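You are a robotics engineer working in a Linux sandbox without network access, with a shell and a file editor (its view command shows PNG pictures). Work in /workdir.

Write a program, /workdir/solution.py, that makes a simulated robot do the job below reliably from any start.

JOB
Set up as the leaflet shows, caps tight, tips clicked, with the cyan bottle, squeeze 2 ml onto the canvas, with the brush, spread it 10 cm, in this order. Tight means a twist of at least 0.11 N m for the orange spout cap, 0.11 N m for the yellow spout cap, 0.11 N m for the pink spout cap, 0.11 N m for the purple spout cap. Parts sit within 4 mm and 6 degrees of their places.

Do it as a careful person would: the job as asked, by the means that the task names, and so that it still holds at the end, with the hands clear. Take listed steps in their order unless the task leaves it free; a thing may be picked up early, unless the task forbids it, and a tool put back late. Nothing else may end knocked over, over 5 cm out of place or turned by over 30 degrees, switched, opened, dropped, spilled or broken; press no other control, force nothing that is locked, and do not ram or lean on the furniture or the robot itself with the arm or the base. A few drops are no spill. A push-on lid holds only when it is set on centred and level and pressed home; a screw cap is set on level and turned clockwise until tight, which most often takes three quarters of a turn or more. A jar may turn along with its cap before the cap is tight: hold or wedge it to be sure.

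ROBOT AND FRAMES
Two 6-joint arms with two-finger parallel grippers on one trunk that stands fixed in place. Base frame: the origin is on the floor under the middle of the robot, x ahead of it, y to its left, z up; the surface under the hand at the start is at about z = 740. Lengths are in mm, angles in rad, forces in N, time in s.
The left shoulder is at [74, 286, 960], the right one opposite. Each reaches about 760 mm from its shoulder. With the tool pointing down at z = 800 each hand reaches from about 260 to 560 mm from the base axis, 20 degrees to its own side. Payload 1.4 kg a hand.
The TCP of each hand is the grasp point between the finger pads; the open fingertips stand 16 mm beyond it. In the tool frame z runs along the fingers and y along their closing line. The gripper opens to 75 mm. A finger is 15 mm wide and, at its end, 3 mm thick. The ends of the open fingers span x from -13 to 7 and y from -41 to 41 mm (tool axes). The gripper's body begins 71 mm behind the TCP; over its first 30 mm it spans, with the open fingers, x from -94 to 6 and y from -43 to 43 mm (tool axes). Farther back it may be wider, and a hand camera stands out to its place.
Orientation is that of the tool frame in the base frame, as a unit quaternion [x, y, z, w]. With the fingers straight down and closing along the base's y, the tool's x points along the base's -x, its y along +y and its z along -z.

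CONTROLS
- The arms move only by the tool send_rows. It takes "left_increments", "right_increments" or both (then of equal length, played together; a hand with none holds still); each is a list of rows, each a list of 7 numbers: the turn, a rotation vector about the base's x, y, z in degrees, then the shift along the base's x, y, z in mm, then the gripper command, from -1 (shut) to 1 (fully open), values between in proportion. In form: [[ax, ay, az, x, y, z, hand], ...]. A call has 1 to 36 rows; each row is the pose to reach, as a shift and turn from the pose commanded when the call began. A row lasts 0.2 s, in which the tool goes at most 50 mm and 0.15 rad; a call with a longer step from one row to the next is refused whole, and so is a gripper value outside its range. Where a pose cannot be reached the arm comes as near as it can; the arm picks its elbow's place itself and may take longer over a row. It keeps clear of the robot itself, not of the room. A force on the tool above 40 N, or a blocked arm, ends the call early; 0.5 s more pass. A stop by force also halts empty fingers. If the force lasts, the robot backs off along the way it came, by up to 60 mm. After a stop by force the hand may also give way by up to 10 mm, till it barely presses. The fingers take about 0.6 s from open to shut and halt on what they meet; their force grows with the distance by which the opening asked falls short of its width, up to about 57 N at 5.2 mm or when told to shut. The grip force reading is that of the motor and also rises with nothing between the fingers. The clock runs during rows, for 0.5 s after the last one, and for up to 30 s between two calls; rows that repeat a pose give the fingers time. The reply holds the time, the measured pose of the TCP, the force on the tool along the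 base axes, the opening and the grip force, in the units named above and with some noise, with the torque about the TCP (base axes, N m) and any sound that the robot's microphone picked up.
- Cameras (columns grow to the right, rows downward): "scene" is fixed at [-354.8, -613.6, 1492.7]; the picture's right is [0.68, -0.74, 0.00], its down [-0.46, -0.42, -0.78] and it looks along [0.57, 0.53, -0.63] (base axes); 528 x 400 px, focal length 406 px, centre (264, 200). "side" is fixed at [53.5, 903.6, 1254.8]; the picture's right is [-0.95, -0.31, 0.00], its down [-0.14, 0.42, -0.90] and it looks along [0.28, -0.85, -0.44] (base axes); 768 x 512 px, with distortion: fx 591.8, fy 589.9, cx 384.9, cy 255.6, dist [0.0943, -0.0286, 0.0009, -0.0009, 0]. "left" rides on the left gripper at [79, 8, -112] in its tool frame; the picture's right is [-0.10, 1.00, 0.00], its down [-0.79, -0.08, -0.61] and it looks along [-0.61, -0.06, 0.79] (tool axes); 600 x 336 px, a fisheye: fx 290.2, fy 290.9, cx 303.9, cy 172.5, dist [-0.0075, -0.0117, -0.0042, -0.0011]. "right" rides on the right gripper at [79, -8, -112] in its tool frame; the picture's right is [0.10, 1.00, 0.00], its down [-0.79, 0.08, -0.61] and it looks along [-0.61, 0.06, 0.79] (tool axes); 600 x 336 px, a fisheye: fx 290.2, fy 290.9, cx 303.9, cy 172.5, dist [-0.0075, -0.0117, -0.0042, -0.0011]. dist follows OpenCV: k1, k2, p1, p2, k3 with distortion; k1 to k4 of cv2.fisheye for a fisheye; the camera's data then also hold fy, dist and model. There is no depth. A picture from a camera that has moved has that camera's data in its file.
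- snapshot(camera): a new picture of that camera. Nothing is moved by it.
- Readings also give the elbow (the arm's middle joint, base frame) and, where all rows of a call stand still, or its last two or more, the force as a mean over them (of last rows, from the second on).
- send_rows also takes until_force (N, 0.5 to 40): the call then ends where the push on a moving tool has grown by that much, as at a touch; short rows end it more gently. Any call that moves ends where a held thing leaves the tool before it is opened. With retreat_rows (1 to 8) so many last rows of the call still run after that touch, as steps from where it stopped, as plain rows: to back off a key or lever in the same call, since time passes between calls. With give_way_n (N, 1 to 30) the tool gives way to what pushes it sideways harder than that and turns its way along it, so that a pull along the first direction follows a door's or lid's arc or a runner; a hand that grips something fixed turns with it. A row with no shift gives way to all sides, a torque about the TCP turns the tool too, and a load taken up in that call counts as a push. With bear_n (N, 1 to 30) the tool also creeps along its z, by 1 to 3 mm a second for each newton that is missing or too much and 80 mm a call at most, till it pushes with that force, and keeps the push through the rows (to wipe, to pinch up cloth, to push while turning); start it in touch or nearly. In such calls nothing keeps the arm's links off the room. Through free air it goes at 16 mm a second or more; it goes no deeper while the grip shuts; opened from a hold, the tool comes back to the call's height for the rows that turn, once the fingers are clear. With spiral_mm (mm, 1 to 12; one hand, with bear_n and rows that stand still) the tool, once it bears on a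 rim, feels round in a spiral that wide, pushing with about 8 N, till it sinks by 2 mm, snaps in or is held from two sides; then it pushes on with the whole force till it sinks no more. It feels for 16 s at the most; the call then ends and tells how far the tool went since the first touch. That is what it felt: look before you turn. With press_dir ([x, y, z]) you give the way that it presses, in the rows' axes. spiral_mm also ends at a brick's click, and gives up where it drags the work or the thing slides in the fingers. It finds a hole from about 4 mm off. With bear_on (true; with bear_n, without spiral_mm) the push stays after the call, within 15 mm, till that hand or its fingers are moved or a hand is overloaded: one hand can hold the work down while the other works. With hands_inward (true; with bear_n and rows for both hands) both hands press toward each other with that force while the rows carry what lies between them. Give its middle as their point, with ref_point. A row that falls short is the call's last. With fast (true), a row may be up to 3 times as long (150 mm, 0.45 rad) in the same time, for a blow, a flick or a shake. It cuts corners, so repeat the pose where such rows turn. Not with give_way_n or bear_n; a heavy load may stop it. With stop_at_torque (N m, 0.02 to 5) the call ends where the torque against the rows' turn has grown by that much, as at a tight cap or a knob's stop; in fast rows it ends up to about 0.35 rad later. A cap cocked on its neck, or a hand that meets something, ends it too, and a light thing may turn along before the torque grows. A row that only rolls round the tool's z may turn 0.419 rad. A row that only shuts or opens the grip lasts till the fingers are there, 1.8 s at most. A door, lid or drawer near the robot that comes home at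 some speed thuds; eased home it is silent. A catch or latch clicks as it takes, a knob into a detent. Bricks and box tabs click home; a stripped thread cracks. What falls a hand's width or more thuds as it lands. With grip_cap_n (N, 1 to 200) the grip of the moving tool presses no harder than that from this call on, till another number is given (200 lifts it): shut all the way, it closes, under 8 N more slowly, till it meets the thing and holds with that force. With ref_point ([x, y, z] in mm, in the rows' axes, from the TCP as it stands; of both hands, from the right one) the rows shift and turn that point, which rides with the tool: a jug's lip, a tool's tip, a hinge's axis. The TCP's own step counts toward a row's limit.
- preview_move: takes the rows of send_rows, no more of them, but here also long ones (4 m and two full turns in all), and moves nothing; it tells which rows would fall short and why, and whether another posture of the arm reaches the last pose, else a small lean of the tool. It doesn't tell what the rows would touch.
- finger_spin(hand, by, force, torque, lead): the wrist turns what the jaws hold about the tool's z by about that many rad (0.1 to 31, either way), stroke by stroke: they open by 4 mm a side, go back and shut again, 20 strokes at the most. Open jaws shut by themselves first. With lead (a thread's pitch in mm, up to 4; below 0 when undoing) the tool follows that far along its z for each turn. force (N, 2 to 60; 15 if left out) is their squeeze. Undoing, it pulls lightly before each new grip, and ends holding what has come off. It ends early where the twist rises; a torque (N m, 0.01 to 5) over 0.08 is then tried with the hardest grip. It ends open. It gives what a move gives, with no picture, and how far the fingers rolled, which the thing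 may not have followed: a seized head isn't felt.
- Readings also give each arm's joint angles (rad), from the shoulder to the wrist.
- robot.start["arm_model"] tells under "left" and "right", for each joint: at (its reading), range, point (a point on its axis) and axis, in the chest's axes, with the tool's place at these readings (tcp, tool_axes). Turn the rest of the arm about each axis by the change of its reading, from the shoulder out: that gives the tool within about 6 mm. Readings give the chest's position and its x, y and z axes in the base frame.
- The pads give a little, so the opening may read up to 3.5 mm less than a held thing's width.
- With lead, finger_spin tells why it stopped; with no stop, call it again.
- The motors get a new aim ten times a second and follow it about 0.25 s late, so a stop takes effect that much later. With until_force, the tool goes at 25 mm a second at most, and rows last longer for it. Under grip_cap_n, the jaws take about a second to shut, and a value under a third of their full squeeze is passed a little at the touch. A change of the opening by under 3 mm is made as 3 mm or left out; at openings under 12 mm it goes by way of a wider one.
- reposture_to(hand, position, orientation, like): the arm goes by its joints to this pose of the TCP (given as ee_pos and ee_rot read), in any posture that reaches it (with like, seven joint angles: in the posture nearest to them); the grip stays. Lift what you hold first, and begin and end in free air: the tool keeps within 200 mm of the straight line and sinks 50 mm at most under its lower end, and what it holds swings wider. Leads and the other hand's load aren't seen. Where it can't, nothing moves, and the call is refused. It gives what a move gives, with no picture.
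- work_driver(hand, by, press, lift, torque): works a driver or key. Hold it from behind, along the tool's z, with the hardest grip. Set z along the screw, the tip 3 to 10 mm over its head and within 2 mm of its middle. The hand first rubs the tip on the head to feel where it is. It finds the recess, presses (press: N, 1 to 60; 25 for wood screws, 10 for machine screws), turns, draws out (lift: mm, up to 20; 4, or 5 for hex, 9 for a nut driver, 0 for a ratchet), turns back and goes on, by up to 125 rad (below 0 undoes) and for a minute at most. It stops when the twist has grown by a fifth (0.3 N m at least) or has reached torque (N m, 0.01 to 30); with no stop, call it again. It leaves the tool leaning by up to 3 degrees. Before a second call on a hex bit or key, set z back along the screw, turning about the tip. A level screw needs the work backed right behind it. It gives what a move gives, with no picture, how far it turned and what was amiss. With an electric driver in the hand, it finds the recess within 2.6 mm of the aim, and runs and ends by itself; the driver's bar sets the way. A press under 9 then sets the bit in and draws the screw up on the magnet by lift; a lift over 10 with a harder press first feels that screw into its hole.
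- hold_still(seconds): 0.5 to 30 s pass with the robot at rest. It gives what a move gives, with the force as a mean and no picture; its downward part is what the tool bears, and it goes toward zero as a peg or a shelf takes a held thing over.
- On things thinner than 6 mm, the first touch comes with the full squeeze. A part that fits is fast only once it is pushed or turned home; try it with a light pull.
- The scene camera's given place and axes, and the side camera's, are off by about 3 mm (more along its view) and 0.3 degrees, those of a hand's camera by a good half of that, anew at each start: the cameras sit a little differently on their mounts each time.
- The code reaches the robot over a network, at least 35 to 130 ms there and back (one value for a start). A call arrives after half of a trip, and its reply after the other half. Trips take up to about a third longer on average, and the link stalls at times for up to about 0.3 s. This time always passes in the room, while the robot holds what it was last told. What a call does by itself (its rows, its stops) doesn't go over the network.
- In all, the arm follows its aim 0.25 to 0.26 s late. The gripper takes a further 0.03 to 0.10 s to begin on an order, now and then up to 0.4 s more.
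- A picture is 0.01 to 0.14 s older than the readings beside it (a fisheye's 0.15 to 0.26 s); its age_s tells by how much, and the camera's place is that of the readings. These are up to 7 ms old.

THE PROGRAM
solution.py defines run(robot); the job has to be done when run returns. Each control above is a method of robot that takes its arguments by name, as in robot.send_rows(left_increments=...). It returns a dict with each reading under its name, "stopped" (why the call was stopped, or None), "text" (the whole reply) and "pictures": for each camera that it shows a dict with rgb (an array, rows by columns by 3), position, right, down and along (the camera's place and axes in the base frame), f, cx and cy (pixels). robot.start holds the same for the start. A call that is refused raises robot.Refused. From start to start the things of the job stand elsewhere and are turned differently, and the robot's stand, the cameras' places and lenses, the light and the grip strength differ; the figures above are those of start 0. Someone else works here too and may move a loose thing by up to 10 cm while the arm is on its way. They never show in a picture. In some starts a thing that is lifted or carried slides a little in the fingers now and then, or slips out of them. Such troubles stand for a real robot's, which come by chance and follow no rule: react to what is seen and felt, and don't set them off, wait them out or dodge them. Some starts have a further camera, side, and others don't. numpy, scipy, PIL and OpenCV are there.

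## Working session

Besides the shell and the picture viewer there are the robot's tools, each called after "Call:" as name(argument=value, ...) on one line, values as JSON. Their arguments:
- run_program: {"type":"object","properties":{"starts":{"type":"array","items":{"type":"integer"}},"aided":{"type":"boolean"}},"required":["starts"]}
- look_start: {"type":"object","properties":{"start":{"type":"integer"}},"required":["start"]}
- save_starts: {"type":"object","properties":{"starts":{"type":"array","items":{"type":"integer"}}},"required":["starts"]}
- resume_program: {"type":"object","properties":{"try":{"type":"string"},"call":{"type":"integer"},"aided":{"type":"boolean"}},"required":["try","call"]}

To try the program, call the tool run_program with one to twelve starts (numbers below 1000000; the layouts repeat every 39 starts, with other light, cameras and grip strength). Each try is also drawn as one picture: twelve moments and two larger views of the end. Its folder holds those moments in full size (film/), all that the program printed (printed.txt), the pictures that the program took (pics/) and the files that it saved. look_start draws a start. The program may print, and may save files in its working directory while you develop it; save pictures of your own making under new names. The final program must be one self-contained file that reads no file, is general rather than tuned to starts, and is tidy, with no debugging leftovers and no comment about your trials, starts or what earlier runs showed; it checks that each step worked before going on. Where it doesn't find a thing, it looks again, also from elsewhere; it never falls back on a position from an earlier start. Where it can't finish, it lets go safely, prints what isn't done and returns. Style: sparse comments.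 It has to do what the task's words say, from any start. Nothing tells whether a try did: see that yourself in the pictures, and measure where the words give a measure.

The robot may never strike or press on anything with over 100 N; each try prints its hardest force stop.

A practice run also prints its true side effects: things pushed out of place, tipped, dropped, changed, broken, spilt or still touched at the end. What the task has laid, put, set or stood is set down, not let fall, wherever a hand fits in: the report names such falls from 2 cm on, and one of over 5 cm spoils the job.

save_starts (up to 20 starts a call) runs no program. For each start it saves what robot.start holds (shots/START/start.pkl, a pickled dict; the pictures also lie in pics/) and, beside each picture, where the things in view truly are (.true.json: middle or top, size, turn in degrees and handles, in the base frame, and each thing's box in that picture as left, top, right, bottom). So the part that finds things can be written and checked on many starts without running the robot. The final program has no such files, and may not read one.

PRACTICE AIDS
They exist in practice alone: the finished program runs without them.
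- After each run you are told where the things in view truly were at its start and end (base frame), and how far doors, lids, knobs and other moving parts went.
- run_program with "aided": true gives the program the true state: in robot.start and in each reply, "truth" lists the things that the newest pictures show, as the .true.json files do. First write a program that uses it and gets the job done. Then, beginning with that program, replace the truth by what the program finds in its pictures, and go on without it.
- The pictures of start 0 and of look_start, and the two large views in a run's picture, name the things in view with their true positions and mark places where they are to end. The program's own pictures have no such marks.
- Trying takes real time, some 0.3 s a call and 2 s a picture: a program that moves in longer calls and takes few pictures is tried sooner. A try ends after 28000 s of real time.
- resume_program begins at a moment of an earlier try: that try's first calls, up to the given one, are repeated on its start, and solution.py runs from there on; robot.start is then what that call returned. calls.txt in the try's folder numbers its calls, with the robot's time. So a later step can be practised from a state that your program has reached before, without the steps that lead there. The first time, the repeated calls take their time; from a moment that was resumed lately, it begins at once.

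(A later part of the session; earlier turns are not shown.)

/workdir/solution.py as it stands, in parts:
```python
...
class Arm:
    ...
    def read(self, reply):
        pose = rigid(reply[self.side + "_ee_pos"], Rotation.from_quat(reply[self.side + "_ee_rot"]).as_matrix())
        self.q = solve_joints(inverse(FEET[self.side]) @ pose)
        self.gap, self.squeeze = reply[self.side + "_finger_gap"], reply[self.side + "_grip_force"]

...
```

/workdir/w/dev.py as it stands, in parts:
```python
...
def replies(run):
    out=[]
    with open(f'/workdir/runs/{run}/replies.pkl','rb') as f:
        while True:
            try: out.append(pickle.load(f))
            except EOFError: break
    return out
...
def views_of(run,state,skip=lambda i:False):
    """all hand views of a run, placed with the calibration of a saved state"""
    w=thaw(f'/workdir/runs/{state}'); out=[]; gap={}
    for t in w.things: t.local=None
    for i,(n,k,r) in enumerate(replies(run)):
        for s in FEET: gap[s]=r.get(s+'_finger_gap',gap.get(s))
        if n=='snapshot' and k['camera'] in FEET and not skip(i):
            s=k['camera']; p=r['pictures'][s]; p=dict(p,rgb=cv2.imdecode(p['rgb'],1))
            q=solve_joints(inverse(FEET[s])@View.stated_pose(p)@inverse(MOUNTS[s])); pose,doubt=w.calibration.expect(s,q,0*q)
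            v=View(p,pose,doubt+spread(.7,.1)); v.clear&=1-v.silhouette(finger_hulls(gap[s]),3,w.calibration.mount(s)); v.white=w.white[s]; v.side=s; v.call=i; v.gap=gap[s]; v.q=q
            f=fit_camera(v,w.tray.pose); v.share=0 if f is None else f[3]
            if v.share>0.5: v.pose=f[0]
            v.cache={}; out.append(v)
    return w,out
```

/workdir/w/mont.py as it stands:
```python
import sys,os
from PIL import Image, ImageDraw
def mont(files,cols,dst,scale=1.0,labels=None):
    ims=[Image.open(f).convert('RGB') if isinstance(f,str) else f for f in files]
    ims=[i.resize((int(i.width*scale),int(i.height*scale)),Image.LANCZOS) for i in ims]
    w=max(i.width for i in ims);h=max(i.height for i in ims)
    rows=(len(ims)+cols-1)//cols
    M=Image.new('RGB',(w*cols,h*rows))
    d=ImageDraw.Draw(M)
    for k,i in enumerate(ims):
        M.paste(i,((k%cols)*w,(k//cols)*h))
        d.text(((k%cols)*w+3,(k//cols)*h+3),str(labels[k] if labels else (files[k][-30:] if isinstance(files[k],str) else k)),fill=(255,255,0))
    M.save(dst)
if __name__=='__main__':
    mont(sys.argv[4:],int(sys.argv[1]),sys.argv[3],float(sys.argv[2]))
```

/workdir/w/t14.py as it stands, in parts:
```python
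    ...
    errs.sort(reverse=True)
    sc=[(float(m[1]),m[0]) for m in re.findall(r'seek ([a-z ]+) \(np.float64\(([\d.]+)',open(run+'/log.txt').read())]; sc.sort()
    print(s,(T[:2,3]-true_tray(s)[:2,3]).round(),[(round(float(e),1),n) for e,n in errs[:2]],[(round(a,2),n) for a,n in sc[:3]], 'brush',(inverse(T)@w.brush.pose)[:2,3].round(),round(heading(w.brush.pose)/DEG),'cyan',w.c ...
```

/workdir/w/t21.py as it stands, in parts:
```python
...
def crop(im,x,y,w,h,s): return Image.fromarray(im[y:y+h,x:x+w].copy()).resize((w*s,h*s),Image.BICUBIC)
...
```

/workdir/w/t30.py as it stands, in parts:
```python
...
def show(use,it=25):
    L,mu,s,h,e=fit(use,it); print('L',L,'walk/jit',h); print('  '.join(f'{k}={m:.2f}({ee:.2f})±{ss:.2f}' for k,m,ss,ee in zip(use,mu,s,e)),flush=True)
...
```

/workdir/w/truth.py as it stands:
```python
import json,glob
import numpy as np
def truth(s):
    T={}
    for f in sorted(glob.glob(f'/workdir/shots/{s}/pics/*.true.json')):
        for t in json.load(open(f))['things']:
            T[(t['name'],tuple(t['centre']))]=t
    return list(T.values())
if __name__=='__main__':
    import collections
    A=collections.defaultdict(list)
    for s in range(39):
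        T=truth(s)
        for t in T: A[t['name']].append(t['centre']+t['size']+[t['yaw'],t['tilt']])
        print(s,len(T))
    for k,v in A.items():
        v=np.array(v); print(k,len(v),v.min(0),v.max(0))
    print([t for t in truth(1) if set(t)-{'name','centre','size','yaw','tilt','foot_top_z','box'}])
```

```bash
cd /workdir/w; cat > t33.py <<'E'
import os; os.environ['OMP_NUM_THREADS']=os.environ['OPENBLAS_NUM_THREADS']='1'
from t30 import *
use='off0 off1 off2 off3 off4 off5 foot0 foot1 foot2 cam0 cam1 cam2 camr0 camr1 camr2 tw0y tw0x sag3 sag1 sgn4 play0 sgn3 sag4 play4 play1'.split()
show(use,25)
E
time python t33.py; cat dumpv.py; cat dump.py; ls /tmp/dump
```

```text
L 8899.22398976499 walk/jit [1.14 0.04 0.01 0.03 0.01 0.   0.   0.1  0.  ]
off0=0.52(0.24)±0.35  off1=0.14(0.07)±0.31  off2=0.41(0.09)±0.36  off3=0.28(0.30)±1.88  off4=-0.55(0.21)±1.39  off5=-1.45(1.21)±1.95  foot0=0.22(8.38)±8.51  foot1=-0.53(8.92)±2.53  foot2=-1.95(0.41)±1.32  cam0=0.27(0.18)±1.00  cam1=1.56(2.51)±0.14  cam2=-0.24(0.29)±1.55  camr0=-0.07(0.02)±0.13  camr1=-0.12(0.02)±0.09  camr2=0.46(1.17)±0.40  tw0y=-0.83(0.06)±0.37  tw0x=0.09(0.02)±0.14  sag3=0.24(0.02)±0.04  sag1=0.04(0.00)±0.00  sgn4=0.04(0.02)±0.01  play0=-0.11(0.00)±0.00  sgn3=0.12(0.01)±0.01  sag4=0.73(0.11)±0.32  play4=-0.03(0.00)±0.00  play1=-0.02(0.00)±0.01
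"""replay a run with its own code and dump every view (with the world)"""
import sys,os,pickle,types,cv2
run=sys.argv[1]
M=types.ModuleType('sol'); sys.modules['sol']=M
exec(open(f'/workdir/runs/{run}/solution.py').read(),M.__dict__)
R=[]
with open(f'/workdir/runs/{run}/replies.pkl','rb') as f:
    while True:
        try: R.append(pickle.load(f))
        except EOFError: break
class Replay:
    class Refused(Exception): pass
    def __init__(self): self.start=R[0][2]; self.i=1
    def __getattr__(self,name):
        if name.startswith('__'): raise AttributeError(name)
        def call(**kw):
            n,k,r=R[self.i]; self.i+=1; assert n==name,(n,name,self.i)
            r=dict(r); r['pictures']={c:dict(p,rgb=cv2.imdecode(p['rgb'],1)) for c,p in r['pictures'].items()}
            return r
        return call
d=f'/tmp/dump/{run}'; os.makedirs(d,exist_ok=True); os.chdir(d)
M.DEV.draw=lambda *a,**k:None; M.Counting.keep=lambda *a:None
old=M.DEV.viewed
def viewed(w,v):
    old(w,v); c=v.cache; v.cache={}
    pickle.dump(dict(state=M.freeze((w,v)),calls=M.DEV.calls,n=M.DEV.n),open(f'v{M.DEV.n:03d}.pkl','wb')); v.cache=c
M.DEV.viewed=viewed
try: M.run(Replay())
except Exception as e: print(run,'ended',repr(e))
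"""replay a run with its own code and dump the world at each gauge/refit"""
import sys,os,pickle,types,cv2
run=sys.argv[1]; skip_state=sys.argv[2] if len(sys.argv)>2 else None
M=types.ModuleType('sol'); sys.modules['sol']=M
exec(open(f'/workdir/runs/{run}/solution.py').read(),M.__dict__)
R=[]
with open(f'/workdir/runs/{run}/replies.pkl','rb') as f:
    while True:
        try: R.append(pickle.load(f))
        except EOFError: break
class Replay:
    class Refused(Exception): pass
    def __init__(self): self.start=R[0][2]; self.i=1
    def __getattr__(self,name):
        if name.startswith('__'): raise AttributeError(name)
        def call(**kw):
            n,k,r=R[self.i]; self.i+=1; assert n==name,(n,name,self.i)
            r=dict(r); r['pictures']={c:dict(p,rgb=cv2.imdecode(p['rgb'],1)) for c,p in r['pictures'].items()}
            return r
        return call
d=f'/tmp/dump/{run}'; os.makedirs(d,exist_ok=True); os.chdir(d)
M.DEV.draw=lambda *a,**k:None; M.Counting.keep=lambda *a:None
g=M.World.gauge
def gauge(self,doubts,views,*a,**k):
    keep=[v.cache for v in views]
    for v in views: v.cache={}
    pickle.dump(dict(state=M.freeze((self,doubts,views)),calls=M.DEV.calls,n=M.DEV.n),open(f'g{M.DEV.calls:04d}.pkl','wb'))
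    for v,c in zip(views,keep): v.cache=c
    return g(self,doubts,views,*a,**k)
M.World.gauge=gauge
try: M.run(Replay())
except Exception as e: print(run,'ended',repr(e))
013_start0
013_start0.sight
013_start1
013_start1.sight
013_start2
013_start2.sight
021_start0
021_start0.sight
021_start1
021_start1.sight
021_start2
021_start2.sight
021_start27
021_start27.sight
021_start5
021_start5.sight
021_start6
021_start6.sight
022_start0
022_start0.sight
022_start1
022_start1.sight
022_start15
022_start15.sight
022_start27
022_start27.sight
022_start35
022_start35.sight
022_start6
022_start6.sight
023_start1
023_start1.sight
023_start15
023_start15.sight
023_start23
023_start23.sight
023_start27
023_start27.sight
023_start5
023_start5.sight
023_start6
023_start6.sight
lin.pkl
real	0m4.247s
user	0m4.119s
sys	0m0.120s
```

```bash
cd /workdir/runs; python - <<'E'
import os,glob,re,time
for d in sorted(glob.glob('0*')):
    v=sorted(glob.glob(d+'/v/*.jpg')); 
    try:
        L=open(d+'/log.txt').read().splitlines(); m=re.match(r'\[(\d+) t(\d+) c(\d+)',L[-1]); m0=re.match(r'\[(\d+) t(\d+) c(\d+)',L[0])
    except Exception as e: continue
    f=lambda p:time.strftime('%H:%M:%S',time.gmtime(os.path.getmtime(p)))
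    print(d,'sol',f(d+'/solution.py'),'first',v and f(v[0]),'log',f(d+'/log.txt'),'film',os.path.exists(d+'/film.png') and f(d+'/film.png'),m0.groups(),m.groups(),len(glob.glob(d+'/pics/*.png')))
E
nproc; ps aux --sort=-%cpu | head -5
```

```text
007_start0 sol 03:50:32 first 03:51:18 log 03:51:18 film 00:00:00 ('1', '4', '1') ('26', '49', '15') 15
008_start1 sol 03:53:17 first 03:54:56 log 03:54:56 film 00:00:00 ('1', '4', '1') ('26', '50', '23') 15
008_start10 sol 03:52:41 first 03:54:12 log 03:54:13 film 00:00:00 ('1', '4', '0') ('26', '50', '18') 15
008_start11 sol 03:53:13 first 03:54:55 log 03:54:56 film 00:00:00 ('1', '4', '1') ('26', '51', '23') 15
008_start12 sol 03:52:01 first 03:53:29 log 03:53:29 film 00:00:00 ('1', '4', '0') ('26', '50', '22') 15
008_start2 sol 03:52:00 first 03:53:20 log 03:53:21 film 00:00:00 ('1', '4', '0') ('26', '48', '20') 15
008_start3 sol 03:53:14 first 03:54:57 log 03:54:57 film 00:00:00 ('1', '4', '1') ('26', '49', '25') 15
008_start4 sol 03:52:34 first 03:54:04 log 03:54:05 film 00:00:00 ('1', '4', '1') ('26', '50', '21') 15
008_start5 sol 03:52:38 first 03:54:27 log 03:54:28 film 00:00:00 ('1', '4', '0') ('26', '50', '24') 15
008_start6 sol 03:52:40 first 03:54:28 log 03:54:29 film 00:00:00 ('1', '4', '0') ('26', '48', '24') 15
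008_start7 sol 03:53:11 first 03:54:52 log 03:54:53 film 00:00:00 ('1', '4', '1') ('26', '50', '23') 15
008_start8 sol 03:52:03 first 03:53:36 log 03:53:37 film 00:00:00 ('1', '4', '0') ('26', '50', '24') 15
008_start9 sol 03:52:01 first 03:53:26 log 03:53:27 film 00:00:00 ('1', '4', '0') ('26', '50', '21') 15
009_start1 sol 04:00:49 first 04:01:37 log 04:04:34 film 00:00:00 ('26', '0', '0') ('131', '208', '6') 24
010_start1 sol 04:06:22 first [] log 04:08:43 film 00:00:00 ('27', '53', '0') ('116', '229', '2') 44
011_start1 sol 04:10:41 first [] log 04:12:33 film 00:00:00 ('27', '53', '1') ('108', '231', '2') 40
012_start0 sol 04:13:44 first 04:14:59 log 04:18:04 film 00:00:00 ('1', '4', '1') ('151', '324', '39') 58
012_start1 sol 04:13:44 first 04:14:51 log 04:17:48 film 00:00:00 ('1', '4', '1') ('146', '300', '34') 59
012_start2 sol 04:13:45 first 04:14:55 log 04:18:12 film 00:00:00 ('1', '4', '1') ('166', '340', '41') 63
013_start0 sol 04:28:14 first 04:30:18 log 04:43:50 film 00:00:00 ('1', '4', '1') ('197', '437', '44') 71
013_start1 sol 04:28:14 first 04:30:12 log 04:43:08 film 00:00:00 ('1', '4', '0') ('193', '431', '38') 68
013_start2 sol 04:28:14 first 04:30:11 log 04:33:55 film 00:00:00 ('1', '4', '0') ('72', '170', '31') 31
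014_start1 sol 04:48:01 first 04:59:40 log 05:00:28 film 00:00:00 ('193', '0', '1') ('211', '470', '3') 8
015_start1 sol 05:03:07 first 05:04:20 log 05:04:45 film 00:00:00 ('211', '0', '1') ('223', '489', '1') 4
016_start1 sol 05:06:50 first 05:09:13 log 05:14:31 film 00:00:00 ('224', '491', '1') ('314', '638', '2') 7
017_start1 sol 05:17:58 first 05:26:59 log 05:29:25 film 00:00:00 ('315', '640', '1') ('363', '719', '2') 4
2
USER       PID %CPU %MEM    VSZ   RSS TTY      STAT START   TIME COMMAND
root         1  0.3  0.3  66532 14040 ?        S<Ll 02:41   1:12 /process_api --firecracker-init --addr 0.0.0.0:2024 --max-ws-buffer-size 32768 --block-local-connections --log-vsock-port 5002 --control-vsock-port 5001 --listen-vsock-port 2024 --tcp-readiness-only --auth-required
root      6051  0.3  0.0      0     0 ?        I    07:45   0:06 [kdamond.0]
  File "<stdin>", line 8, in <module>
AttributeError: 'NoneType' object has no attribute 'groups'
```

```bash
cd /workdir/runs; python - <<'E'
import os,glob,re,time
for d in sorted(glob.glob('02[123]*')):
    v=sorted(glob.glob(d+'/v/*.jpg')); 
    L=[l for l in open(d+'/log.txt').read().splitlines() if l.startswith('[') and ' t' in l[:8]]; m=re.match(r'\[(\d+) t(\d+) c(\d+)',L[-1])
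    f=lambda p:time.strftime('%H:%M:%S',time.gmtime(os.path.getmtime(p)))
    print(d,'sol',f(d+'/solution.py'),'first',v and f(v[0]),'log',f(d+'/log.txt'),m.groups(),len(glob.glob(d+'/pics/*.png')))
    if d.startswith('023'):
        T={}
        for l in L:
            m=re.match(r'\[(\d+) t(\d+) c(\d+)\] view (\d+)',l)
            if m: T[int(m.group(4))]=int(m.group(2))
        print('    ',[(T.get(int(os.path.basename(p)[:3])),f(p)[3:]) for p in v[10::3] if os.path.basename(p)[0]!='p'])
E
```

```text
021_start0 sol 06:17:58 first 06:21:13 log 06:31:19 ('131', '291', '54') 55
021_start1 sol 06:19:33 first 06:21:55 log 06:34:23 ('155', '378', '46') 62
021_start2 sol 06:19:30 first 06:21:54 log 06:33:37 ('168', '347', '48') 73
021_start27 sol 06:18:06 first 06:21:29 log 06:32:50 ('124', '325', '56') 49
021_start5 sol 06:18:02 first 06:21:18 log 06:35:29 ('159', '405', '59') 61
021_start6 sol 06:18:05 first 06:21:21 log 06:28:32 ('106', '223', '53') 44
022_start0 sol 06:58:16 first 07:00:48 log 07:03:08 ('74', '136', '48') 42
022_start1 sol 06:57:47 first 07:00:15 log 07:02:45 ('78', '138', '43') 40
022_start15 sol 06:57:48 first 07:00:24 log 07:03:09 ('55', '151', '43') 24
022_start27 sol 06:57:42 first 06:59:58 log 07:02:36 ('59', '148', '51') 26
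022_start35 sol 06:58:18 first 07:00:43 log 07:03:22 ('59', '146', '39') 25
022_start6 sol 06:57:46 first 07:00:29 log 07:02:54 ('58', '138', '55') 32
023_start1 sol 07:15:04 first 07:17:37 log 07:24:00 ('170', '374', '58') 64
     [(47, '17:38'), (104, '18:13'), (116, '18:30'), (139, '18:51'), (143, '18:56'), (155, '19:09'), (184, '19:38'), (188, '19:45'), (201, '20:00'), (221, '20:21'), (228, '20:30'), (266, '21:37'), (271, '21:49'), (279, '22:07'), (320, '23:08'), (344, '23:39')]
023_start15 sol 07:15:02 first 07:17:40 log 07:24:55 ('167', '335', '53') 50
     [(47, '17:42'), (145, '19:07'), (161, '19:32'), (188, '20:17'), (197, '20:41'), (205, '21:24'), (210, '21:47'), (249, '23:11'), (294, '24:12')]
023_start23 sol 07:15:51 first 07:18:11 log 07:23:16 ('133', '287', '55') 58
     [(48, '18:12'), (103, '18:47'), (115, '19:02'), (125, '19:13'), (138, '19:28'), (162, '19:50'), (166, '19:57'), (184, '20:20'), (194, '20:31'), (210, '21:02'), (240, '21:58'), (244, '22:07'), (256, '22:29'), (260, '22:37'), (280, '23:08')]
023_start27 sol 07:15:09 first 07:18:06 log 07:24:38 ('165', '383', '64') 64
     [(46, '18:06'), (102, '18:44'), (115, '18:58'), (141, '19:22'), (145, '19:28'), (162, '19:45'), (287, '22:59'), (318, '23:27'), (326, '23:40'), (330, '23:46'), (None, '23:57'), (340, '24:03'), (362, '24:21'), (374, '24:34')]
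023_start5 sol 07:15:59 first 07:18:19 log 07:25:15 ('185', '428', '64') 73
     [(47, '18:19'), (117, '19:06'), (140, '19:26'), (143, '19:30'), (160, '19:45'), (180, '20:07'), (183, '20:13'), (199, '20:29'), (290, '23:00'), (344, '23:45'), (366, '24:08'), (None, '24:14'), (378, '24:26'), (None, '24:30'), (388, '24:42'), (406, '24:56'), (410, '25:01')]
023_start6 sol 07:15:09 first 07:18:00 log 07:20:21 ('87', '227', '59') 34
     [(45, '18:01'), (100, '18:38'), (112, '18:51'), (140, '19:15'), (193, '19:57')]
```

```bash
cd /workdir/runs; for d in 021_start0 021_start1 021_start2 022_start0 022_start1 023_start1 023_start23; do echo == $d; grep -E "plan riser|entered|PLACED riser|measured riser|down" $d/log.txt | sed 's/np.float64//g' | cut -c1-150 | awk '/measured/{m=$0;next} /entered/{print m} {print}'; done
```

```text
== 021_start0
[26 t49 c44] plan riser 1.52 right direct 42.00
[39 t108 c45] measured riser 0.75 176.00 [-0.17 -1.17 10.31] lean 0.45
[40 t112 c45] entered 0 [-0.04 -0.59 -0.9 ]
[41 t113 c45] down [-0.14 -0.59 -1.21  0.11  0.06 -0.08]
[45 t116 c46] PLACED riser ((0.793799407235006), (164.0)) [ 0.36  0.07 -0.13  0.24  0.39  0.22]
[45 t116 c46] plan riser 0.33 left direct 8.00
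[58 t143 c47] measured riser 0.59 168.00 [-1.64  0.89  8.54] lean 0.17
[59 t147 c47] entered 0 [ 0.12 -0.14 -1.11]
[60 t148 c47] down [ 0.03  0.05 -1.39  0.11 -0.04  0.11]
[64 t151 c48] PLACED riser ((0.6590580924643272), (191.0)) [ 0.79 -0.22 -0.19 -0.53 -1.11 89.67]
[64 t151 c48] plan riser 0.84 left direct 16.00
[79 t187 c49] measured riser 0.68 162.00 [ 0.16  1.67 10.26] lean 0.37
[80 t191 c49] entered 0 [-0.63 -1.34  0.3 ]
[81 t192 c49] down [-0.24 -0.44 -0.36 -0.06 -0.14  0.27]
[85 t195 c49] PLACED riser ((0.8027916659591019), (186.0)) [  0.66  -0.15   0.51  -0.57  -1.07 -89.97]
[85 t195 c49] plan riser 0.26 left direct 0.00
[98 t226 c51] measured riser 0.72 138.00 [-0.25  0.22  9.47] lean 0.44
[99 t230 c51] entered 0 [-1.37 -1.49 -0.37]
[100 t231 c51] down [-0.41 -0.12 -0.67  0.03 -0.13  0.01]
[104 t234 c51] PLACED riser ((0.6820818284598503), (181.0)) [ 0.08 -0.29  0.13  0.22 -0.32 -0.04]
== 021_start1

[43 t115 c36] entered 0 [ 0.55  0.2  12.59]
[44 t117 c36] down [-1.5   0.75 -0.92 -0.19  0.19 -0.01]

[63 t157 c38] entered 0 [-0.63 -0.5  -1.93]
[64 t158 c38] down [-0.83 -0.2  -1.63 -0.1   0.14  0.01]

[118 t309 c41] entered 0 [ 4.07  2.41 12.18]

[123 t319 c42] entered 1.80 [0.44 0.37 3.63]

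[140 t351 c44] entered 3.00 [ 2.12 -0.24  6.55]

[154 t377 c46] entered 4.00 [ 5.58  2.6  12.75]
== 021_start2
[26 t48 c35] plan riser 2.01 left direct 46.00
[42 t114 c37] measured riser 0.91 136.00 [ 2.18  1.05 11.26] lean 2.05
[43 t117 c37] entered 0 [ 1.08 -3.1   5.66]
[56 t135 c39] measured riser 0.87 134.00 [-2.85  0.8  10.43] lean 4.47
[57 t140 c39] entered 1.80 [-0.03  1.03  0.52]
[58 t141 c39] down [-0.73 -0.17  0.21  0.6  -0.05 -0.04]
[62 t144 c39] PLACED riser ((0.6895080346327561), (156.0)) [ 0.63  1.   -0.08  0.44 -0.58  2.62]
[62 t144 c39] plan riser 0.78 left direct 24.00
[75 t171 c41] measured riser 0.83 173.00 [-1.52 -0.2   8.95] lean 0.73
[76 t174 c41] entered 0 [ 3.   -1.53  6.17]
[80 t179 c41] measured riser 0.83 173.00 [-0.8  -0.94 10.53] lean 0.39
[81 t184 c41] entered 1.80 [ 4.53 -0.67  5.56]
[85 t188 c41] measured riser 0.80 174.00 [ 0.65 -1.19 12.18] lean 0.32
[86 t194 c41] entered 3.00 [ 1.21 -0.59  5.64]
[90 t198 c42] measured riser 0.82 174.00 [ 0.59 -0.31 12.83] lean 0.72
[91 t204 c42] entered 4.00 [ 0.44 -0.29 -0.64]
[92 t205 c42] down [ 0.46  1.21 -0.94  0.08 -0.2   0.09]
[96 t207 c42] PLACED riser ((0.7948632739028152), (196.0)) [ 0.74 -0.4  -0.02  0.05  0.24 -0.22]
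[96 t207 c42] plan riser 1.22 left direct 31.00
[110 t240 c43] measured riser 0.81 165.00 [-0.6  -0.16  9.55] lean 0.93
[111 t244 c43] entered 0 [ 0.49 -0.27 -0.05]
[112 t245 c43] down [ 0.19 -0.07  0.16 -0.1  -0.42  0.05]
[116 t248 c44] PLACED riser ((0.7672621662276132), (175.0)) [ 0.71 -0.98  1.29 -0.67  0.04 89.92]
[116 t248 c44] plan riser 0.69 left direct 8.00
[129 t273 c45] measured riser 0.82 154.00 [0.1  0.16 9.49] lean 0.05
[130 t277 c45] entered 0 [ 1.32 -0.01  6.07]
[134 t281 c45] measured riser 0.82 154.00 [-0.07 -0.29 10.67] lean 0.05
[135 t286 c45] entered 1.80 [0.31 0.31 5.95]
[139 t290 c45] measured riser 0.83 155.00 [ 0.38 -0.55 12.33] lean 0.28
[140 t296 c45] entered 3.00 [ 0.55 -0.03 -0.32]
[141 t297 c45] down [ 0.45 -0.33 -0.62 -0.03 -0.19  0.06]
[145 t300 c46] PLACED riser ((0.7410830070743453), (177.0)) [ 0.61 -0.67  0.15 -0.03 -0.25 90.24]
== 022_start0

[44 t113 c46] entered 0 [-0.95 -1.07  4.16]

[44 t113 c46] entered [-0.95 -1.07  4.16 -0.49  0.23 -0.16] gap 11.50
== 022_start1

[40 t109 c42] entered 0 [ 0.42 -0.39  6.3 ]

[40 t109 c42] entered [ 0.42 -0.39  6.3   0.03 -0.15  0.  ] gap 11.80
== 023_start1
[26 t50 c41] plan riser 1.93 left direct 42.00
[39 t108 c43] measured riser 0.78 168.00 [-0.97  0.65 11.84] lean 0.09
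[40 t112 c43] entered 0 [ 0.33 -1.18 -0.21]
[41 t113 c43] down [ 0.66 -0.27 -0.09 -0.1  -0.14  0.03]
[45 t116 c44] PLACED riser ((0.7037662983555155), (194.0)) [ 0.35  0.02 -0.19  0.41  0.57  0.91]
[45 t116 c44] plan riser 0.65 left direct 24.00
[58 t143 c45] measured riser 0.84 174.00 [ 0.29 -0.67 11.64] lean 0.06
[59 t147 c45] entered 0 [-0.04  0.07 -0.31]
[60 t148 c45] down [-0.03  0.26 -0.53  0.03  0.1   0.04]
[64 t150 c45] PLACED riser ((0.7959726031380471), (198.0)) [-0.16  0.59 -0.1   0.32  0.11 89.75]
[64 t150 c46] plan riser 1.19 left direct 31.00
[81 t188 c48] measured riser 0.85 150.00 [ 0.67 -0.44 14.37] lean 0.15
[82 t192 c48] entered 0 [ 0.42 -0.49 -0.23]
[83 t193 c48] down [-0.08 -0.59 -0.21 -0.15 -0.38 -0.09]
[87 t196 c48] PLACED riser ((0.759226221929897), (176.0)) [ 0.79 -0.33  1.76 -0.52  0.59  0.27]
[87 t196 c48] plan riser 0.41 left direct 8.00
[100 t221 c50] measured riser 0.77 152.00 [ 0.59 -0.7  11.57] lean 0.21
[101 t224 c50] entered 0 [ 0.14 -0.62 -1.02]
[102 t226 c50] down [ 0.14 -0.62 -0.9  -0.07 -0.15 -0.1 ]
[106 t228 c50] PLACED riser ((0.7619632152148655), (175.0)) [ 0.72 -0.81  0.29 -0.19  0.06 89.94]
[160 t350 c57] down [ 0.44 -0.41 -0.88 -0.03  0.   -0.19]
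== 023_start23
[26 t50 c44] plan riser 1.56 right direct 42.00
[39 t107 c45] measured riser 0.78 168.00 [-1.05 -0.77 10.08] lean 0.27
[40 t110 c45] entered 0 [3.25 1.51 4.91]
[44 t115 c46] measured riser 0.79 167.00 [-0.33 -1.18 10.84] lean 0.25
[45 t120 c46] entered 1.80 [5.53 0.65 4.74]
[52 t128 c46] measured riser 0.80 168.00 [ 0.54 -0.   12.64] lean 0.16
[53 t134 c46] entered 3.00 [-0.36  0.   -0.44]
[54 t135 c46] down [-0.45  0.1  -0.95 -0.04 -0.23 -0.19]
[58 t138 c47] PLACED riser ((0.7748767890772976), (182.0)) [ 0.71 -0.86 -0.11  0.03  0.2  -0.97]
[58 t138 c47] plan riser 1.14 left direct 31.00
[71 t166 c48] measured riser 0.76 173.00 [-0.42 -0.47 10.59] lean 0.38
[72 t170 c48] entered 0 [ 0.68 -0.54  4.77]
[76 t174 c49] measured riser 0.76 173.00 [ 0.5   0.1  11.41] lean 0.17
[77 t180 c49] entered 1.80 [ 3.97 -2.16  5.58]
[81 t184 c49] measured riser 0.77 173.00 [-0.85 -0.15 10.47] lean 0.34
[82 t190 c49] entered 3.00 [ 5.21 -2.9   5.18]
[86 t194 c50] measured riser 0.75 173.00 [-0.52 -0.49  9.38] lean 0.13
[87 t200 c50] entered 4.00 [ 0.14  0.43 -0.94]
[88 t202 c50] down [-0.07  0.62 -1.29  0.09 -0.34  0.07]
[92 t204 c50] PLACED riser ((0.6876849794999147), (195.0)) [-0.05 -0.24 -0.1  -0.03 -0.1  -0.24]
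[92 t204 c50] plan riser 2.68 left direct 50.00
[113 t248 c53] measured riser 0.83 162.00 [-1.7   1.1   8.29] lean 0.31
[114 t252 c53] entered 0 [ 2.48 -2.69  7.68]
[121 t260 c54] measured riser 0.84 157.00 [ 1.41 -0.56 14.1 ] lean 0.30
[122 t266 c54] entered 1.80 [ 0.05 -2.65  3.38]
[126 t270 c54] measured riser 0.82 159.00 [ 0.02 -0.57  8.76] lean 0.16
[127 t276 c54] entered 3.00 [ 0.24 -1.38  3.44]
[131 t280 c55] measured riser 0.84 158.00 [ 1.55 -0.91 11.98] lean 0.59
[132 t286 c55] entered 4.00 [-0.3  -2.48  4.23]
```

```bash
cd /workdir/runs; grep -nE "grip_cap|DOSE|CAP|BLOB|TEXT" 023_start15/log.txt | sed -E 's/lag \[[^]]*\] miss \[[^]]*\] //; s/ F \[.*T \[[^]]*\]//' | cut -c1-170 | head -150
```

```text
92:[31 t96 c43]   sent r gap 44.50 gf 5.90 {'grip_cap_n': 2.0} 
94:[33 t99 c43]   sent r gap 44.50 gf 5.60 {'grip_cap_n': 8} 
95:[33 t99 c43] CAP 8 5.60
96:[34 t100 c43]   sent r gap 44.50 gf 5.60 {'grip_cap_n': 8} 
97:[34 t100 c43] CAP after 8 5.60
98:[35 t101 c43]   sent r gap 44.50 gf 5.40 {'grip_cap_n': 2} 
99:[35 t101 c43] CAP 2 5.40
100:[36 t103 c43]   sent r gap 44.50 gf 5.90 {'grip_cap_n': 2} 
101:[36 t103 c43] CAP after 2 5.90
102:[37 t104 c43]   sent r gap 44.50 gf 5.10 {'grip_cap_n': 7} 
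103:[37 t104 c43] CAP 7 5.10
104:[38 t105 c43]   sent r gap 44.50 gf 5.90 {'grip_cap_n': 7} 
105:[38 t105 c43] CAP after 7 5.90
106:[39 t106 c43]   sent r gap 44.50 gf 5.80 {'grip_cap_n': 2} 
107:[39 t106 c43] CAP 2 5.80
108:[40 t107 c43]   sent r gap 44.50 gf 5.50 {'grip_cap_n': 2} 
109:[40 t107 c43] CAP after 2 5.50
110:[41 t108 c43]   sent r gap 44.50 gf 10.20 {'grip_cap_n': 10} 
111:[41 t108 c43] CAP 10 10.20
112:[42 t110 c43]   sent r gap 44.50 gf 10.40 {'grip_cap_n': 10} 
113:[42 t110 c43] CAP after 10 10.40
114:[43 t111 c43]   sent r gap 44.50 gf 5.50 {'grip_cap_n': 2} 
115:[43 t111 c43] CAP 2 5.50
116:[44 t113 c43]   sent r gap 44.50 gf 6.00 {'grip_cap_n': 2} 
117:[44 t113 c43] CAP after 2 6.00
118:[45 t114 c43]   sent r gap 44.50 gf 10.40 {'grip_cap_n': 10} 
119:[45 t114 c43] CAP 10 10.40
120:[46 t115 c43]   sent r gap 44.50 gf 10.50 {'grip_cap_n': 10} 
121:[46 t115 c43] CAP after 10 10.50
122:[47 t117 c43]   sent r gap 44.50 gf 5.70 {'grip_cap_n': 4} 
123:[47 t117 c43] CAP 4 5.70
124:[48 t118 c43]   sent r gap 44.50 gf 5.60 {'grip_cap_n': 4} 
125:[48 t118 c43] CAP after 4 5.60
126:[49 t119 c43]   sent r gap 44.50 gf 6.40 {'grip_cap_n': 2} 
127:[49 t119 c43] CAP 2 6.40
128:[50 t120 c43]   sent r gap 44.50 gf 5.70 {'grip_cap_n': 2} 
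129:[50 t120 c43] CAP after 2 5.70
134:[54 t135 c43]   sent r gap 44.50 gf 5.90 {'grip_cap_n': 8.0} 
135:[55 t137 c43]   sent r gap 44.50 gf 5.70 {'grip_cap_n': 2.0} 
138:[56 t137 c44] DOSE 8.00 area 0.00 volume 0.00 
139:[57 t138 c44]   sent r gap 44.50 gf 5.70 {'grip_cap_n': 9.0} 
140:[58 t139 c44]   sent r gap 44.50 gf 5.30 {'grip_cap_n': 2.0} 
143:[59 t139 c44] DOSE 9.00 area 0.00 volume 0.00 
144:[60 t140 c44]   sent r gap 44.50 gf 10.30 {'grip_cap_n': 10.0} 
145:[61 t142 c44]   sent r gap 44.50 gf 5.40 {'grip_cap_n': 2.0} 
148:[62 t142 c44] DOSE 10.00 area 260.25 volume 0.76 [-2.84 14.61  1.  ]
149:[63 t143 c44]   sent r gap 44.50 gf 10.30 {'grip_cap_n': 10.0} 
150:[64 t145 c44]   sent r gap 44.50 gf 5.50 {'grip_cap_n': 2.0} 
153:[65 t145 c44] DOSE 10.00 area 547.75 volume 1.93 [-4.99 13.9   1.  ]
154:[66 t146 c44]   sent r gap 44.50 gf 10.30 {'grip_cap_n': 10.0} 
155:[67 t148 c44]   sent r gap 44.50 gf 5.80 {'grip_cap_n': 2.0} 
158:[68 t148 c44] DOSE 10.00 area 738.75 volume 2.81 [-5.73 16.36  1.  ]
159:[68 t148 c44] BLOB [ 509.61 -259.21  740.  ] 738.75
164:[72 t154 c44]   sent r gap 44.50 gf 5.20 {'grip_cap_n': 8.0} 
165:[73 t155 c44]   sent r gap 44.50 gf 5.70 {'grip_cap_n': 2.0} 
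168:[74 t155 c45] DOSE 8.00 area 0.00 volume 0.00 
169:[75 t156 c45]   sent r gap 44.50 gf 5.70 {'grip_cap_n': 9.0} 
170:[76 t158 c45]   sent r gap 44.50 gf 5.90 {'grip_cap_n': 2.0} 
173:[77 t158 c45] DOSE 9.00 area 0.00 volume 0.00 
174:[78 t159 c45]   sent r gap 44.50 gf 10.30 {'grip_cap_n': 10.0} 
175:[79 t161 c45]   sent r gap 44.50 gf 6.00 {'grip_cap_n': 2.0} 
178:[80 t161 c45] DOSE 10.00 area 405.00 volume 1.33 [-11.58  11.45   1.  ]
179:[81 t162 c45]   sent r gap 44.50 gf 10.50 {'grip_cap_n': 10.0} 
180:[82 t164 c45]   sent r gap 44.50 gf 5.50 {'grip_cap_n': 2.0} 
183:[83 t164 c45] DOSE 10.00 area 682.50 volume 2.55 [-11.45  12.13   1.  ]
184:[83 t164 c45] BLOB [ 449.39 -219.54  740.  ] 682.50
190:[88 t178 c45]   sent r gap 44.50 gf 6.00 {'grip_cap_n': 8.0} 
191:[89 t180 c45]   sent r gap 44.50 gf 6.00 {'grip_cap_n': 2.0} 
194:[90 t180 c45] DOSE 8.00 area 0.00 volume 0.00 
195:[91 t181 c45]   sent r gap 44.50 gf 5.30 {'grip_cap_n': 9.0} 
196:[92 t182 c45]   sent r gap 44.50 gf 5.80 {'grip_cap_n': 2.0} 
199:[93 t182 c46] DOSE 9.00 area 0.00 volume 0.00 
200:[94 t184 c46]   sent r gap 44.50 gf 10.20 {'grip_cap_n': 10.0} 
201:[95 t185 c46]   sent r gap 44.50 gf 5.70 {'grip_cap_n': 2.0} 
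204:[96 t185 c46] DOSE 10.00 area 0.00 volume 0.00 
205:[97 t187 c46]   sent r gap 44.50 gf 10.60 {'grip_cap_n': 11.0} 
206:[98 t188 c46]   sent r gap 44.50 gf 5.80 {'grip_cap_n': 2.0} 
209:[99 t188 c46] DOSE 11.00 area 82.00 volume 0.18 [-18.15   9.44   1.  ]
210:[100 t189 c46]   sent r gap 44.50 gf 10.00 {'grip_cap_n': 11.0} 
211:[101 t191 c46]   sent r gap 44.50 gf 5.40 {'grip_cap_n': 2.0} 
214:[102 t191 c46] DOSE 11.00 area 146.75 volume 0.37 [-19.16  11.23   1.  ]
215:[103 t192 c46]   sent r gap 44.50 gf 10.30 {'grip_cap_n': 11.0} 
216:[104 t194 c46]   sent r gap 44.50 gf 5.80 {'grip_cap_n': 2.0} 
219:[105 t194 c46] DOSE 11.00 area 224.25 volume 0.63 [-18.08  11.82   1.  ]
220:[106 t196 c46]   sent r gap 44.50 gf 9.70 {'grip_cap_n': 11.0} 
221:[107 t197 c46]   sent r gap 44.50 gf 6.10 {'grip_cap_n': 2.0} 
224:[108 t197 c46] DOSE 11.00 area 316.75 volume 0.98 [-17.49  12.7    1.  ]
225:[109 t198 c46]   sent r gap 44.50 gf 10.30 {'grip_cap_n': 11.0} 
226:[110 t200 c46]   sent r gap 44.50 gf 5.80 {'grip_cap_n': 2.0} 
229:[111 t200 c47] DOSE 11.00 area 412.75 volume 1.36 [-16.96  13.37   1.  ]
230:[112 t201 c47]   sent r gap 44.50 gf 9.50 {'grip_cap_n': 11.0} 
231:[113 t203 c47]   sent r gap 44.50 gf 5.40 {'grip_cap_n': 2.0} 
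234:[114 t203 c47] DOSE 11.00 area 484.50 volume 1.66 [-16.37  13.88   1.  ]
235:[115 t204 c47]   sent r gap 44.50 gf 10.60 {'grip_cap_n': 11.0} 
236:[116 t205 c47]   sent r gap 44.50 gf 6.20 {'grip_cap_n': 2.0} 
239:[117 t205 c47] DOSE 11.00 area 532.00 volume 1.87 [-16.13  14.22   1.  ]
240:[118 t206 c47]   sent r gap 44.50 gf 10.20 {'grip_cap_n': 11.0} 
241:[119 t208 c47]   sent r gap 44.50 gf 5.00 {'grip_cap_n': 2.0} 
244:[120 t208 c47] DOSE 11.00 area 566.75 volume 2.02 [-15.74  14.45   1.  ]
245:[121 t209 c47]   sent r gap 44.50 gf 10.40 {'grip_cap_n': 11.0} 
246:[122 t210 c47]   sent r gap 44.50 gf 5.80 {'grip_cap_n': 2.0} 
249:[123 t210 c47] DOSE 11.00 area 627.50 volume 2.29 [-15.05  14.64   1.  ]
250:[123 t210 c47] BLOB [ 389.39 -219.87  740.  ] 627.50
257:[129 t237 c48]   sent r gap 44.50 gf 5.70 {'grip_cap_n': 8.0} 
258:[130 t239 c48]   sent r gap 44.50 gf 5.40 {'grip_cap_n': 2.0} 
262:[131 t239 c49] DOSE 8.00 area 0.00 volume 0.00 
263:[132 t240 c49]   sent r gap 44.50 gf 5.80 {'grip_cap_n': 9.0} 
264:[133 t241 c49]   sent r gap 44.50 gf 5.50 {'grip_cap_n': 2.0} 
267:[134 t241 c49] DOSE 9.00 area 0.00 volume 0.00 
268:[135 t243 c49]   sent r gap 44.50 gf 10.30 {'grip_cap_n': 10.0} 
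269:[136 t244 c49]   sent r gap 44.50 gf 6.00 {'grip_cap_n': 2.0} 
272:[137 t244 c49] DOSE 10.00 area 394.75 volume 1.28 [ -3.07 -17.28   1.  ]
273:[138 t245 c49]   sent r gap 44.50 gf 10.30 {'grip_cap_n': 10.0} 
274:[139 t247 c49]   sent r gap 44.50 gf 5.40 {'grip_cap_n': 2.0} 
277:[140 t247 c49] DOSE 10.00 area 612.50 volume 2.22 [ -3.54 -16.98   1.  ]
278:[141 t248 c49]   sent r gap 44.10 gf 10.50 {'grip_cap_n': 10.0} 
279:[142 t249 c49]   sent r gap 44.50 gf 5.30 {'grip_cap_n': 2.0} 
282:[143 t249 c49] DOSE 10.00 area 842.25 volume 3.31 [ -3.54 -16.89   1.  ]
283:[143 t249 c49] BLOB [ 250.33 -390.64  740.  ] 842.25
292:[147 t270 c51]   TEXT ['the right forearm leant on something, up to 22 N', 'stops so far: 1', 'stopped in row 28 (right hand): the arm was blocked; the commanded pose
294:[148 t272 c51]   TEXT ['stops so far: 1']
297:[149 t280 c52]   TEXT ['stops so far: 1']
299:[150 t286 c52]   TEXT ['the right forearm leant on something, up to 5 N', 'stops so far: 1']
302:[151 t292 c52]   TEXT ['stops so far: 1']
303:[152 t293 c52]   sent r gap 44.10 gf 10.20 {'grip_cap_n': 8.0} 
304:[152 t293 c52]   TEXT ['stops so far: 1']
305:[153 t294 c52]   sent r gap 44.10 gf 5.50 {'grip_cap_n': 2.0} 
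306:[153 t294 c52]   TEXT ['stops so far: 1']
308:[154 t294 c52] DOSE 8.00 area 1169.75 volume 4.99 [14.77 20.82  1.  ]
309:[154 t294 c52] BLOB [ 349.61 -260.09  740.  ] 1169.75
313:[156 t300 c52]   TEXT ['stops so far: 1']
315:[157 t306 c52]   TEXT ['stops so far: 1']
317:[158 t312 c52]   TEXT ['stops so far: 1']
323:[160 t316 c53]   TEXT ['stops so far: 1']
326:[161 t318 c53]   TEXT ['stops so far: 1']
329:[162 t319 c53]   TEXT ['stops so far: 1']
331:[163 t321 c53]   TEXT ['stops so far: 1']
333:[164 t327 c53]   TEXT ['stops so far: 1']
336:[165 t331 c53]   TEXT ['stops so far: 1']
340:[167 t335 c53]   TEXT ['stops so far: 1']
```

```bash
cd /workdir/runs; sed -n '/SAVED canvas/,$p' 023_start1/log.txt | sed -E 's/lag \[[^]]*\] //; s/ F \[.*T \[[^]]*\]//' | grep -vE "\] (tray|view) " | cut -c1-170; cat 023_start1/printed.txt | tail -20
```

```text
[129 t279 c53] SAVED canvas call 129
[129 t279 c54] painting 1 9.21 40.00 1.91 left 16.00 120.00 40.00 56.00
[129 t279 c54] painting -1 7.08 50.00 3.62 left 16.00 -156.00 40.00 56.00
[130 t288 c54]   sent r miss [-0.8 -2.3 -1.6] gap 59.30 gf 0.00  
[131 t288 c54] refit cyan bottle 1.00 68.00 [ 1.13 -0.45  0.1  -0.02  0.    0.  ] [1.07 0.77]
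[132 t292 c54]   sent r miss [ 0.3 -0.4  0.2] gap 59.30 gf 0.00  
[132 t292 c54] settle [ 0.44 -0.4   0.32  2.07 -2.59  0.24]
[133 t294 c54]   sent r miss [-0.3 -1.1 -2. ] gap 59.30 gf 0.10  
[133 t294 c54] at grasp [-3.29 -0.9  -0.57]
[134 t296 c54]   sent r miss [-0.8  1.1 -1.2] gap 44.90 gf 5.70 {'grip_cap_n': 2.0} 
[135 t298 c54]   sent r miss [3.4 0.1 7.2] gap 44.60 gf 5.20  
[136 t303 c55]   sent r miss [-70.9 182.1  25.3] gap 44.60 gf 5.10  
[137 t308 c55]   sent r miss [-1.3  1.4  2.5] gap 44.60 gf 5.30  
[137 t308 c55]    viewpoints left False 400 67 [6.84 6.89 6.95] [ 0.57 -0.33 -0.76] 237.05
[138 t312 c55]   sent l miss [0.6 2.  0.9] gap 9.10 gf 0.00  
[140 t313 c55]   sent r miss [-1.3  1.3  2.4] gap 44.60 gf 5.50 {'grip_cap_n': 8.0} 
[141 t315 c55]   sent r miss [-1.3  1.3  2.4] gap 44.60 gf 4.60 {'grip_cap_n': 2.0} 
[142 t315 c55] DOSE 8.00 area 0.00 volume 0.00 
[143 t316 c55]   sent r miss [-1.3  1.3  2.4] gap 44.60 gf 5.60 {'grip_cap_n': 9.0} 
[144 t317 c55]   sent r miss [-1.3  1.3  2.4] gap 44.60 gf 5.10 {'grip_cap_n': 2.0} 
[145 t317 c55] DOSE 9.00 area 0.00 volume 0.00 
[146 t319 c55]   sent r miss [-1.6  1.2  2.6] gap 44.60 gf 11.10 {'grip_cap_n': 10.0} 
[147 t320 c55]   sent r miss [-1.7  1.1  3. ] gap 44.60 gf 5.80 {'grip_cap_n': 2.0} 
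[148 t320 c56] DOSE 10.00 area 556.75 volume 1.97 [-11.36 -76.1    1.  ]
[149 t321 c56]   sent r miss [-1.6  1.1  3. ] gap 44.60 gf 6.10 {'grip_cap_n': 10.0} 
[150 t323 c56]   sent r miss [-1.6  1.1  3. ] gap 44.60 gf 5.80 {'grip_cap_n': 2.0} 
[151 t323 c56] DOSE 10.00 area 554.25 volume 1.96 [-11.49 -76.09   1.  ]
[152 t324 c56]   sent r miss [-1.4  1.2  3.3] gap 44.60 gf 10.90 {'grip_cap_n': 11.0} 
[153 t326 c56]   sent r miss [-1.5  1.1  3.5] gap 44.60 gf 5.20 {'grip_cap_n': 2.0} 
[154 t326 c56] DOSE 11.00 area 785.25 volume 3.03 [-13.9  -75.56   1.  ]
[155 t334 c56]   sent l miss [ 0.8  0.7 -2.1] gap 9.10 gf 0.10  
[156 t340 c57]   sent r miss [  -3.4 -156.2  -80.1] gap 44.60 gf 6.70  
[157 t344 c57]   sent r miss [ 0.6 -1.3  2.2] gap 44.60 gf 6.50  
[158 t344 c57]    gauge cyan bottle [ 0.28  2.05 -0.85  0.21 -0.69 -0.03] [1.47 0.84 0.86 0.36 1.17 0.43]
[158 t344 c57]    gauge right [ 0.  0.  0. -0.  0. -0.] [0.7  0.7  0.7  0.15 0.15 0.15]
[158 t344 c57] measured cyan bottle 1.00 47.00 [ 0.32  5.18 21.55] lean 0.71
[159 t348 c57]   sent r miss [ 3.  -0.4  4.6] gap 44.60 gf 6.00  
[159 t348 c57] settle [  3.09  -0.36   4.74   2.7  -15.13   0.67]
[160 t350 c57]   sent r miss [-0.5  0.4 -2.1] gap 44.60 gf 6.10  
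[160 t350 c57] down [ 0.44 -0.41 -0.88 -0.03  0.   -0.19]
[161 t351 c57]   sent r miss [ 0.6  0.4 -0.7] gap 56.60 gf 0.00  
[162 t353 c57]   sent r miss [-1.3  0.5  1.7] gap 56.60 gf 0.10  
[162 t353 c57] SAVED paint call 162
[163 t359 c57]   sent r miss [-1.  -0.2  2.8] gap 56.60 gf 0.00  
[164 t364 c57]   sent l miss [-1.6  2.1 -3.5] gap 31.20 gf 0.10  
[165 t364 c58] refit brush 0.89 139.00 [ 1.   -0.12  0.39  0.02  0.    0.22] [0.73 0.79]
[166 t368 c58]   sent l miss [0.3 0.5 0.2] gap 31.20 gf 0.00  
[166 t368 c58] settle [0.33 0.53 0.19 0.07 2.51 3.53]
[167 t370 c58]   sent l miss [-0.8  2.1 -3.3] gap 31.20 gf 0.10  
[167 t370 c58] at grasp [-0.83  2.12 -1.25]
[168 t371 c58]   sent l miss [-1.2  2.2 -3.2] gap 21.40 gf 58.20 {'grip_cap_n': 200.0} 
[169 t372 c58]   sent l miss [-1.1  2.2 -2.8] gap 31.40 gf 0.10  
[170 t374 c58]   sent l miss [ 1.2 -0.6  4. ] gap 31.40 gf 0.20  
Traceback (most recent call last):
  File "solution.py", line 2055, in run
    w.spread_paint()
    ~~~~~~~~~~~~~~^^
  File "solution.py", line 1858, in spread_paint
    self.pick(arm, brush, hold)
    ~~~~~~~~~^^^^^^^^^^^^^^^^^^
  File "solution.py", line 1440, in pick
    raise Failed(f"the fingers missed the {thing.name}")
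<run_path>.Failed: the fingers missed the brush
```

```bash
cd /workdir/w; cat > t34.py <<'E'
from dev import *
for run in ('023_start15','023_start1'):
    R=replies(run); last=None
    for i,(n,k,r) in enumerate(R):
        T=r.get('truth') or []
        if isinstance(T,dict): T=T.get('things',T)
        B=[t for t in T if not any(w in t['name'] for w in('stool','short','spout','small','canvas'))]
        s=str([{k:v for k,v in t.items() if k not in('box','boxes')} for t in B])
        if s!=last and n=='snapshot': print(run,i,s[:700])
        last=s if n=='snapshot' else last
E
python t34.py | tail -50; ls /workdir/runs/023_start15/v
```

```text
023_start15 4 []
023_start1 4 []
001.jpg
002.jpg
003.jpg
004.jpg
005.jpg
006.jpg
007.jpg
008.jpg
009.jpg
010.jpg
011.jpg
012.jpg
015.jpg
016.jpg
017.jpg
018.jpg
021.jpg
022.jpg
023.jpg
027.jpg
028.jpg
029.jpg
030.jpg
031.jpg
032.jpg
033.jpg
034.jpg
035.jpg
036.jpg
039.jpg
040.jpg
041.jpg
042.jpg
043.jpg
044.jpg
045.jpg
046.jpg
p015.png
p016.png
p017.png
p021.png
p022.png
p027.png
p028.png
p029.png
p030.png
p031.png
p032.png
p033.png
p034.png
p035.png
p039.png
p040.png
p041.png
p043.png
```

```bash
cd /workdir/w; python mont.py 6 1.5 a.png ../runs/023_start15/v/p0{15,16,17,21,22,35,39,40,41}.png ../runs/023_start1/v/p0*.png; cat mont.py
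```

```text
import sys,os
from PIL import Image, ImageDraw
def mont(files,cols,dst,scale=1.0,labels=None):
    ims=[Image.open(f).convert('RGB') if isinstance(f,str) else f for f in files]
    ims=[i.resize((int(i.width*scale),int(i.height*scale)),Image.LANCZOS) for i in ims]
    w=max(i.width for i in ims);h=max(i.height for i in ims)
    rows=(len(ims)+cols-1)//cols
    M=Image.new('RGB',(w*cols,h*rows))
    d=ImageDraw.Draw(M)
    for k,i in enumerate(ims):
        M.paste(i,((k%cols)*w,(k//cols)*h))
        d.text(((k%cols)*w+3,(k//cols)*h+3),str(labels[k] if labels else (files[k][-30:] if isinstance(files[k],str) else k)),fill=(255,255,0))
    M.save(dst)
if __name__=='__main__':
    mont(sys.argv[4:],int(sys.argv[1]),sys.argv[3],float(sys.argv[2]))
```

View /workdir/w/a.png

```text
read_image /workdir/w/a.png failed: ret.returncode=1, ret.stderr=b'convert: the picture is 4428x720 pixels; each side may be at most 4096\n'
```

```bash
cd /workdir/w; python - <<'E'
from PIL import Image
from mont import mont
import glob
ims=[Image.open(f'../runs/023_start15/v/p0{n}.png') for n in (15,16,17,21,22,35,39,40,41)]
ims+=[Image.open(f).crop((280,0,492,240)) if 0 else Image.open(f) for f in sorted(glob.glob('../runs/023_start1/v/p0*.png'))]
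print([i.size for i in ims])
ims=[i.resize((280,280)) if i.width<200 else i.resize((280,140)) for i in ims]
mont(ims,5,'a.png')
E
```

```text
[(140, 140), (140, 140), (140, 140), (140, 140), (140, 140), (140, 140), (140, 140), (140, 140), (140, 140), (492, 240), (492, 240), (492, 240)]
```

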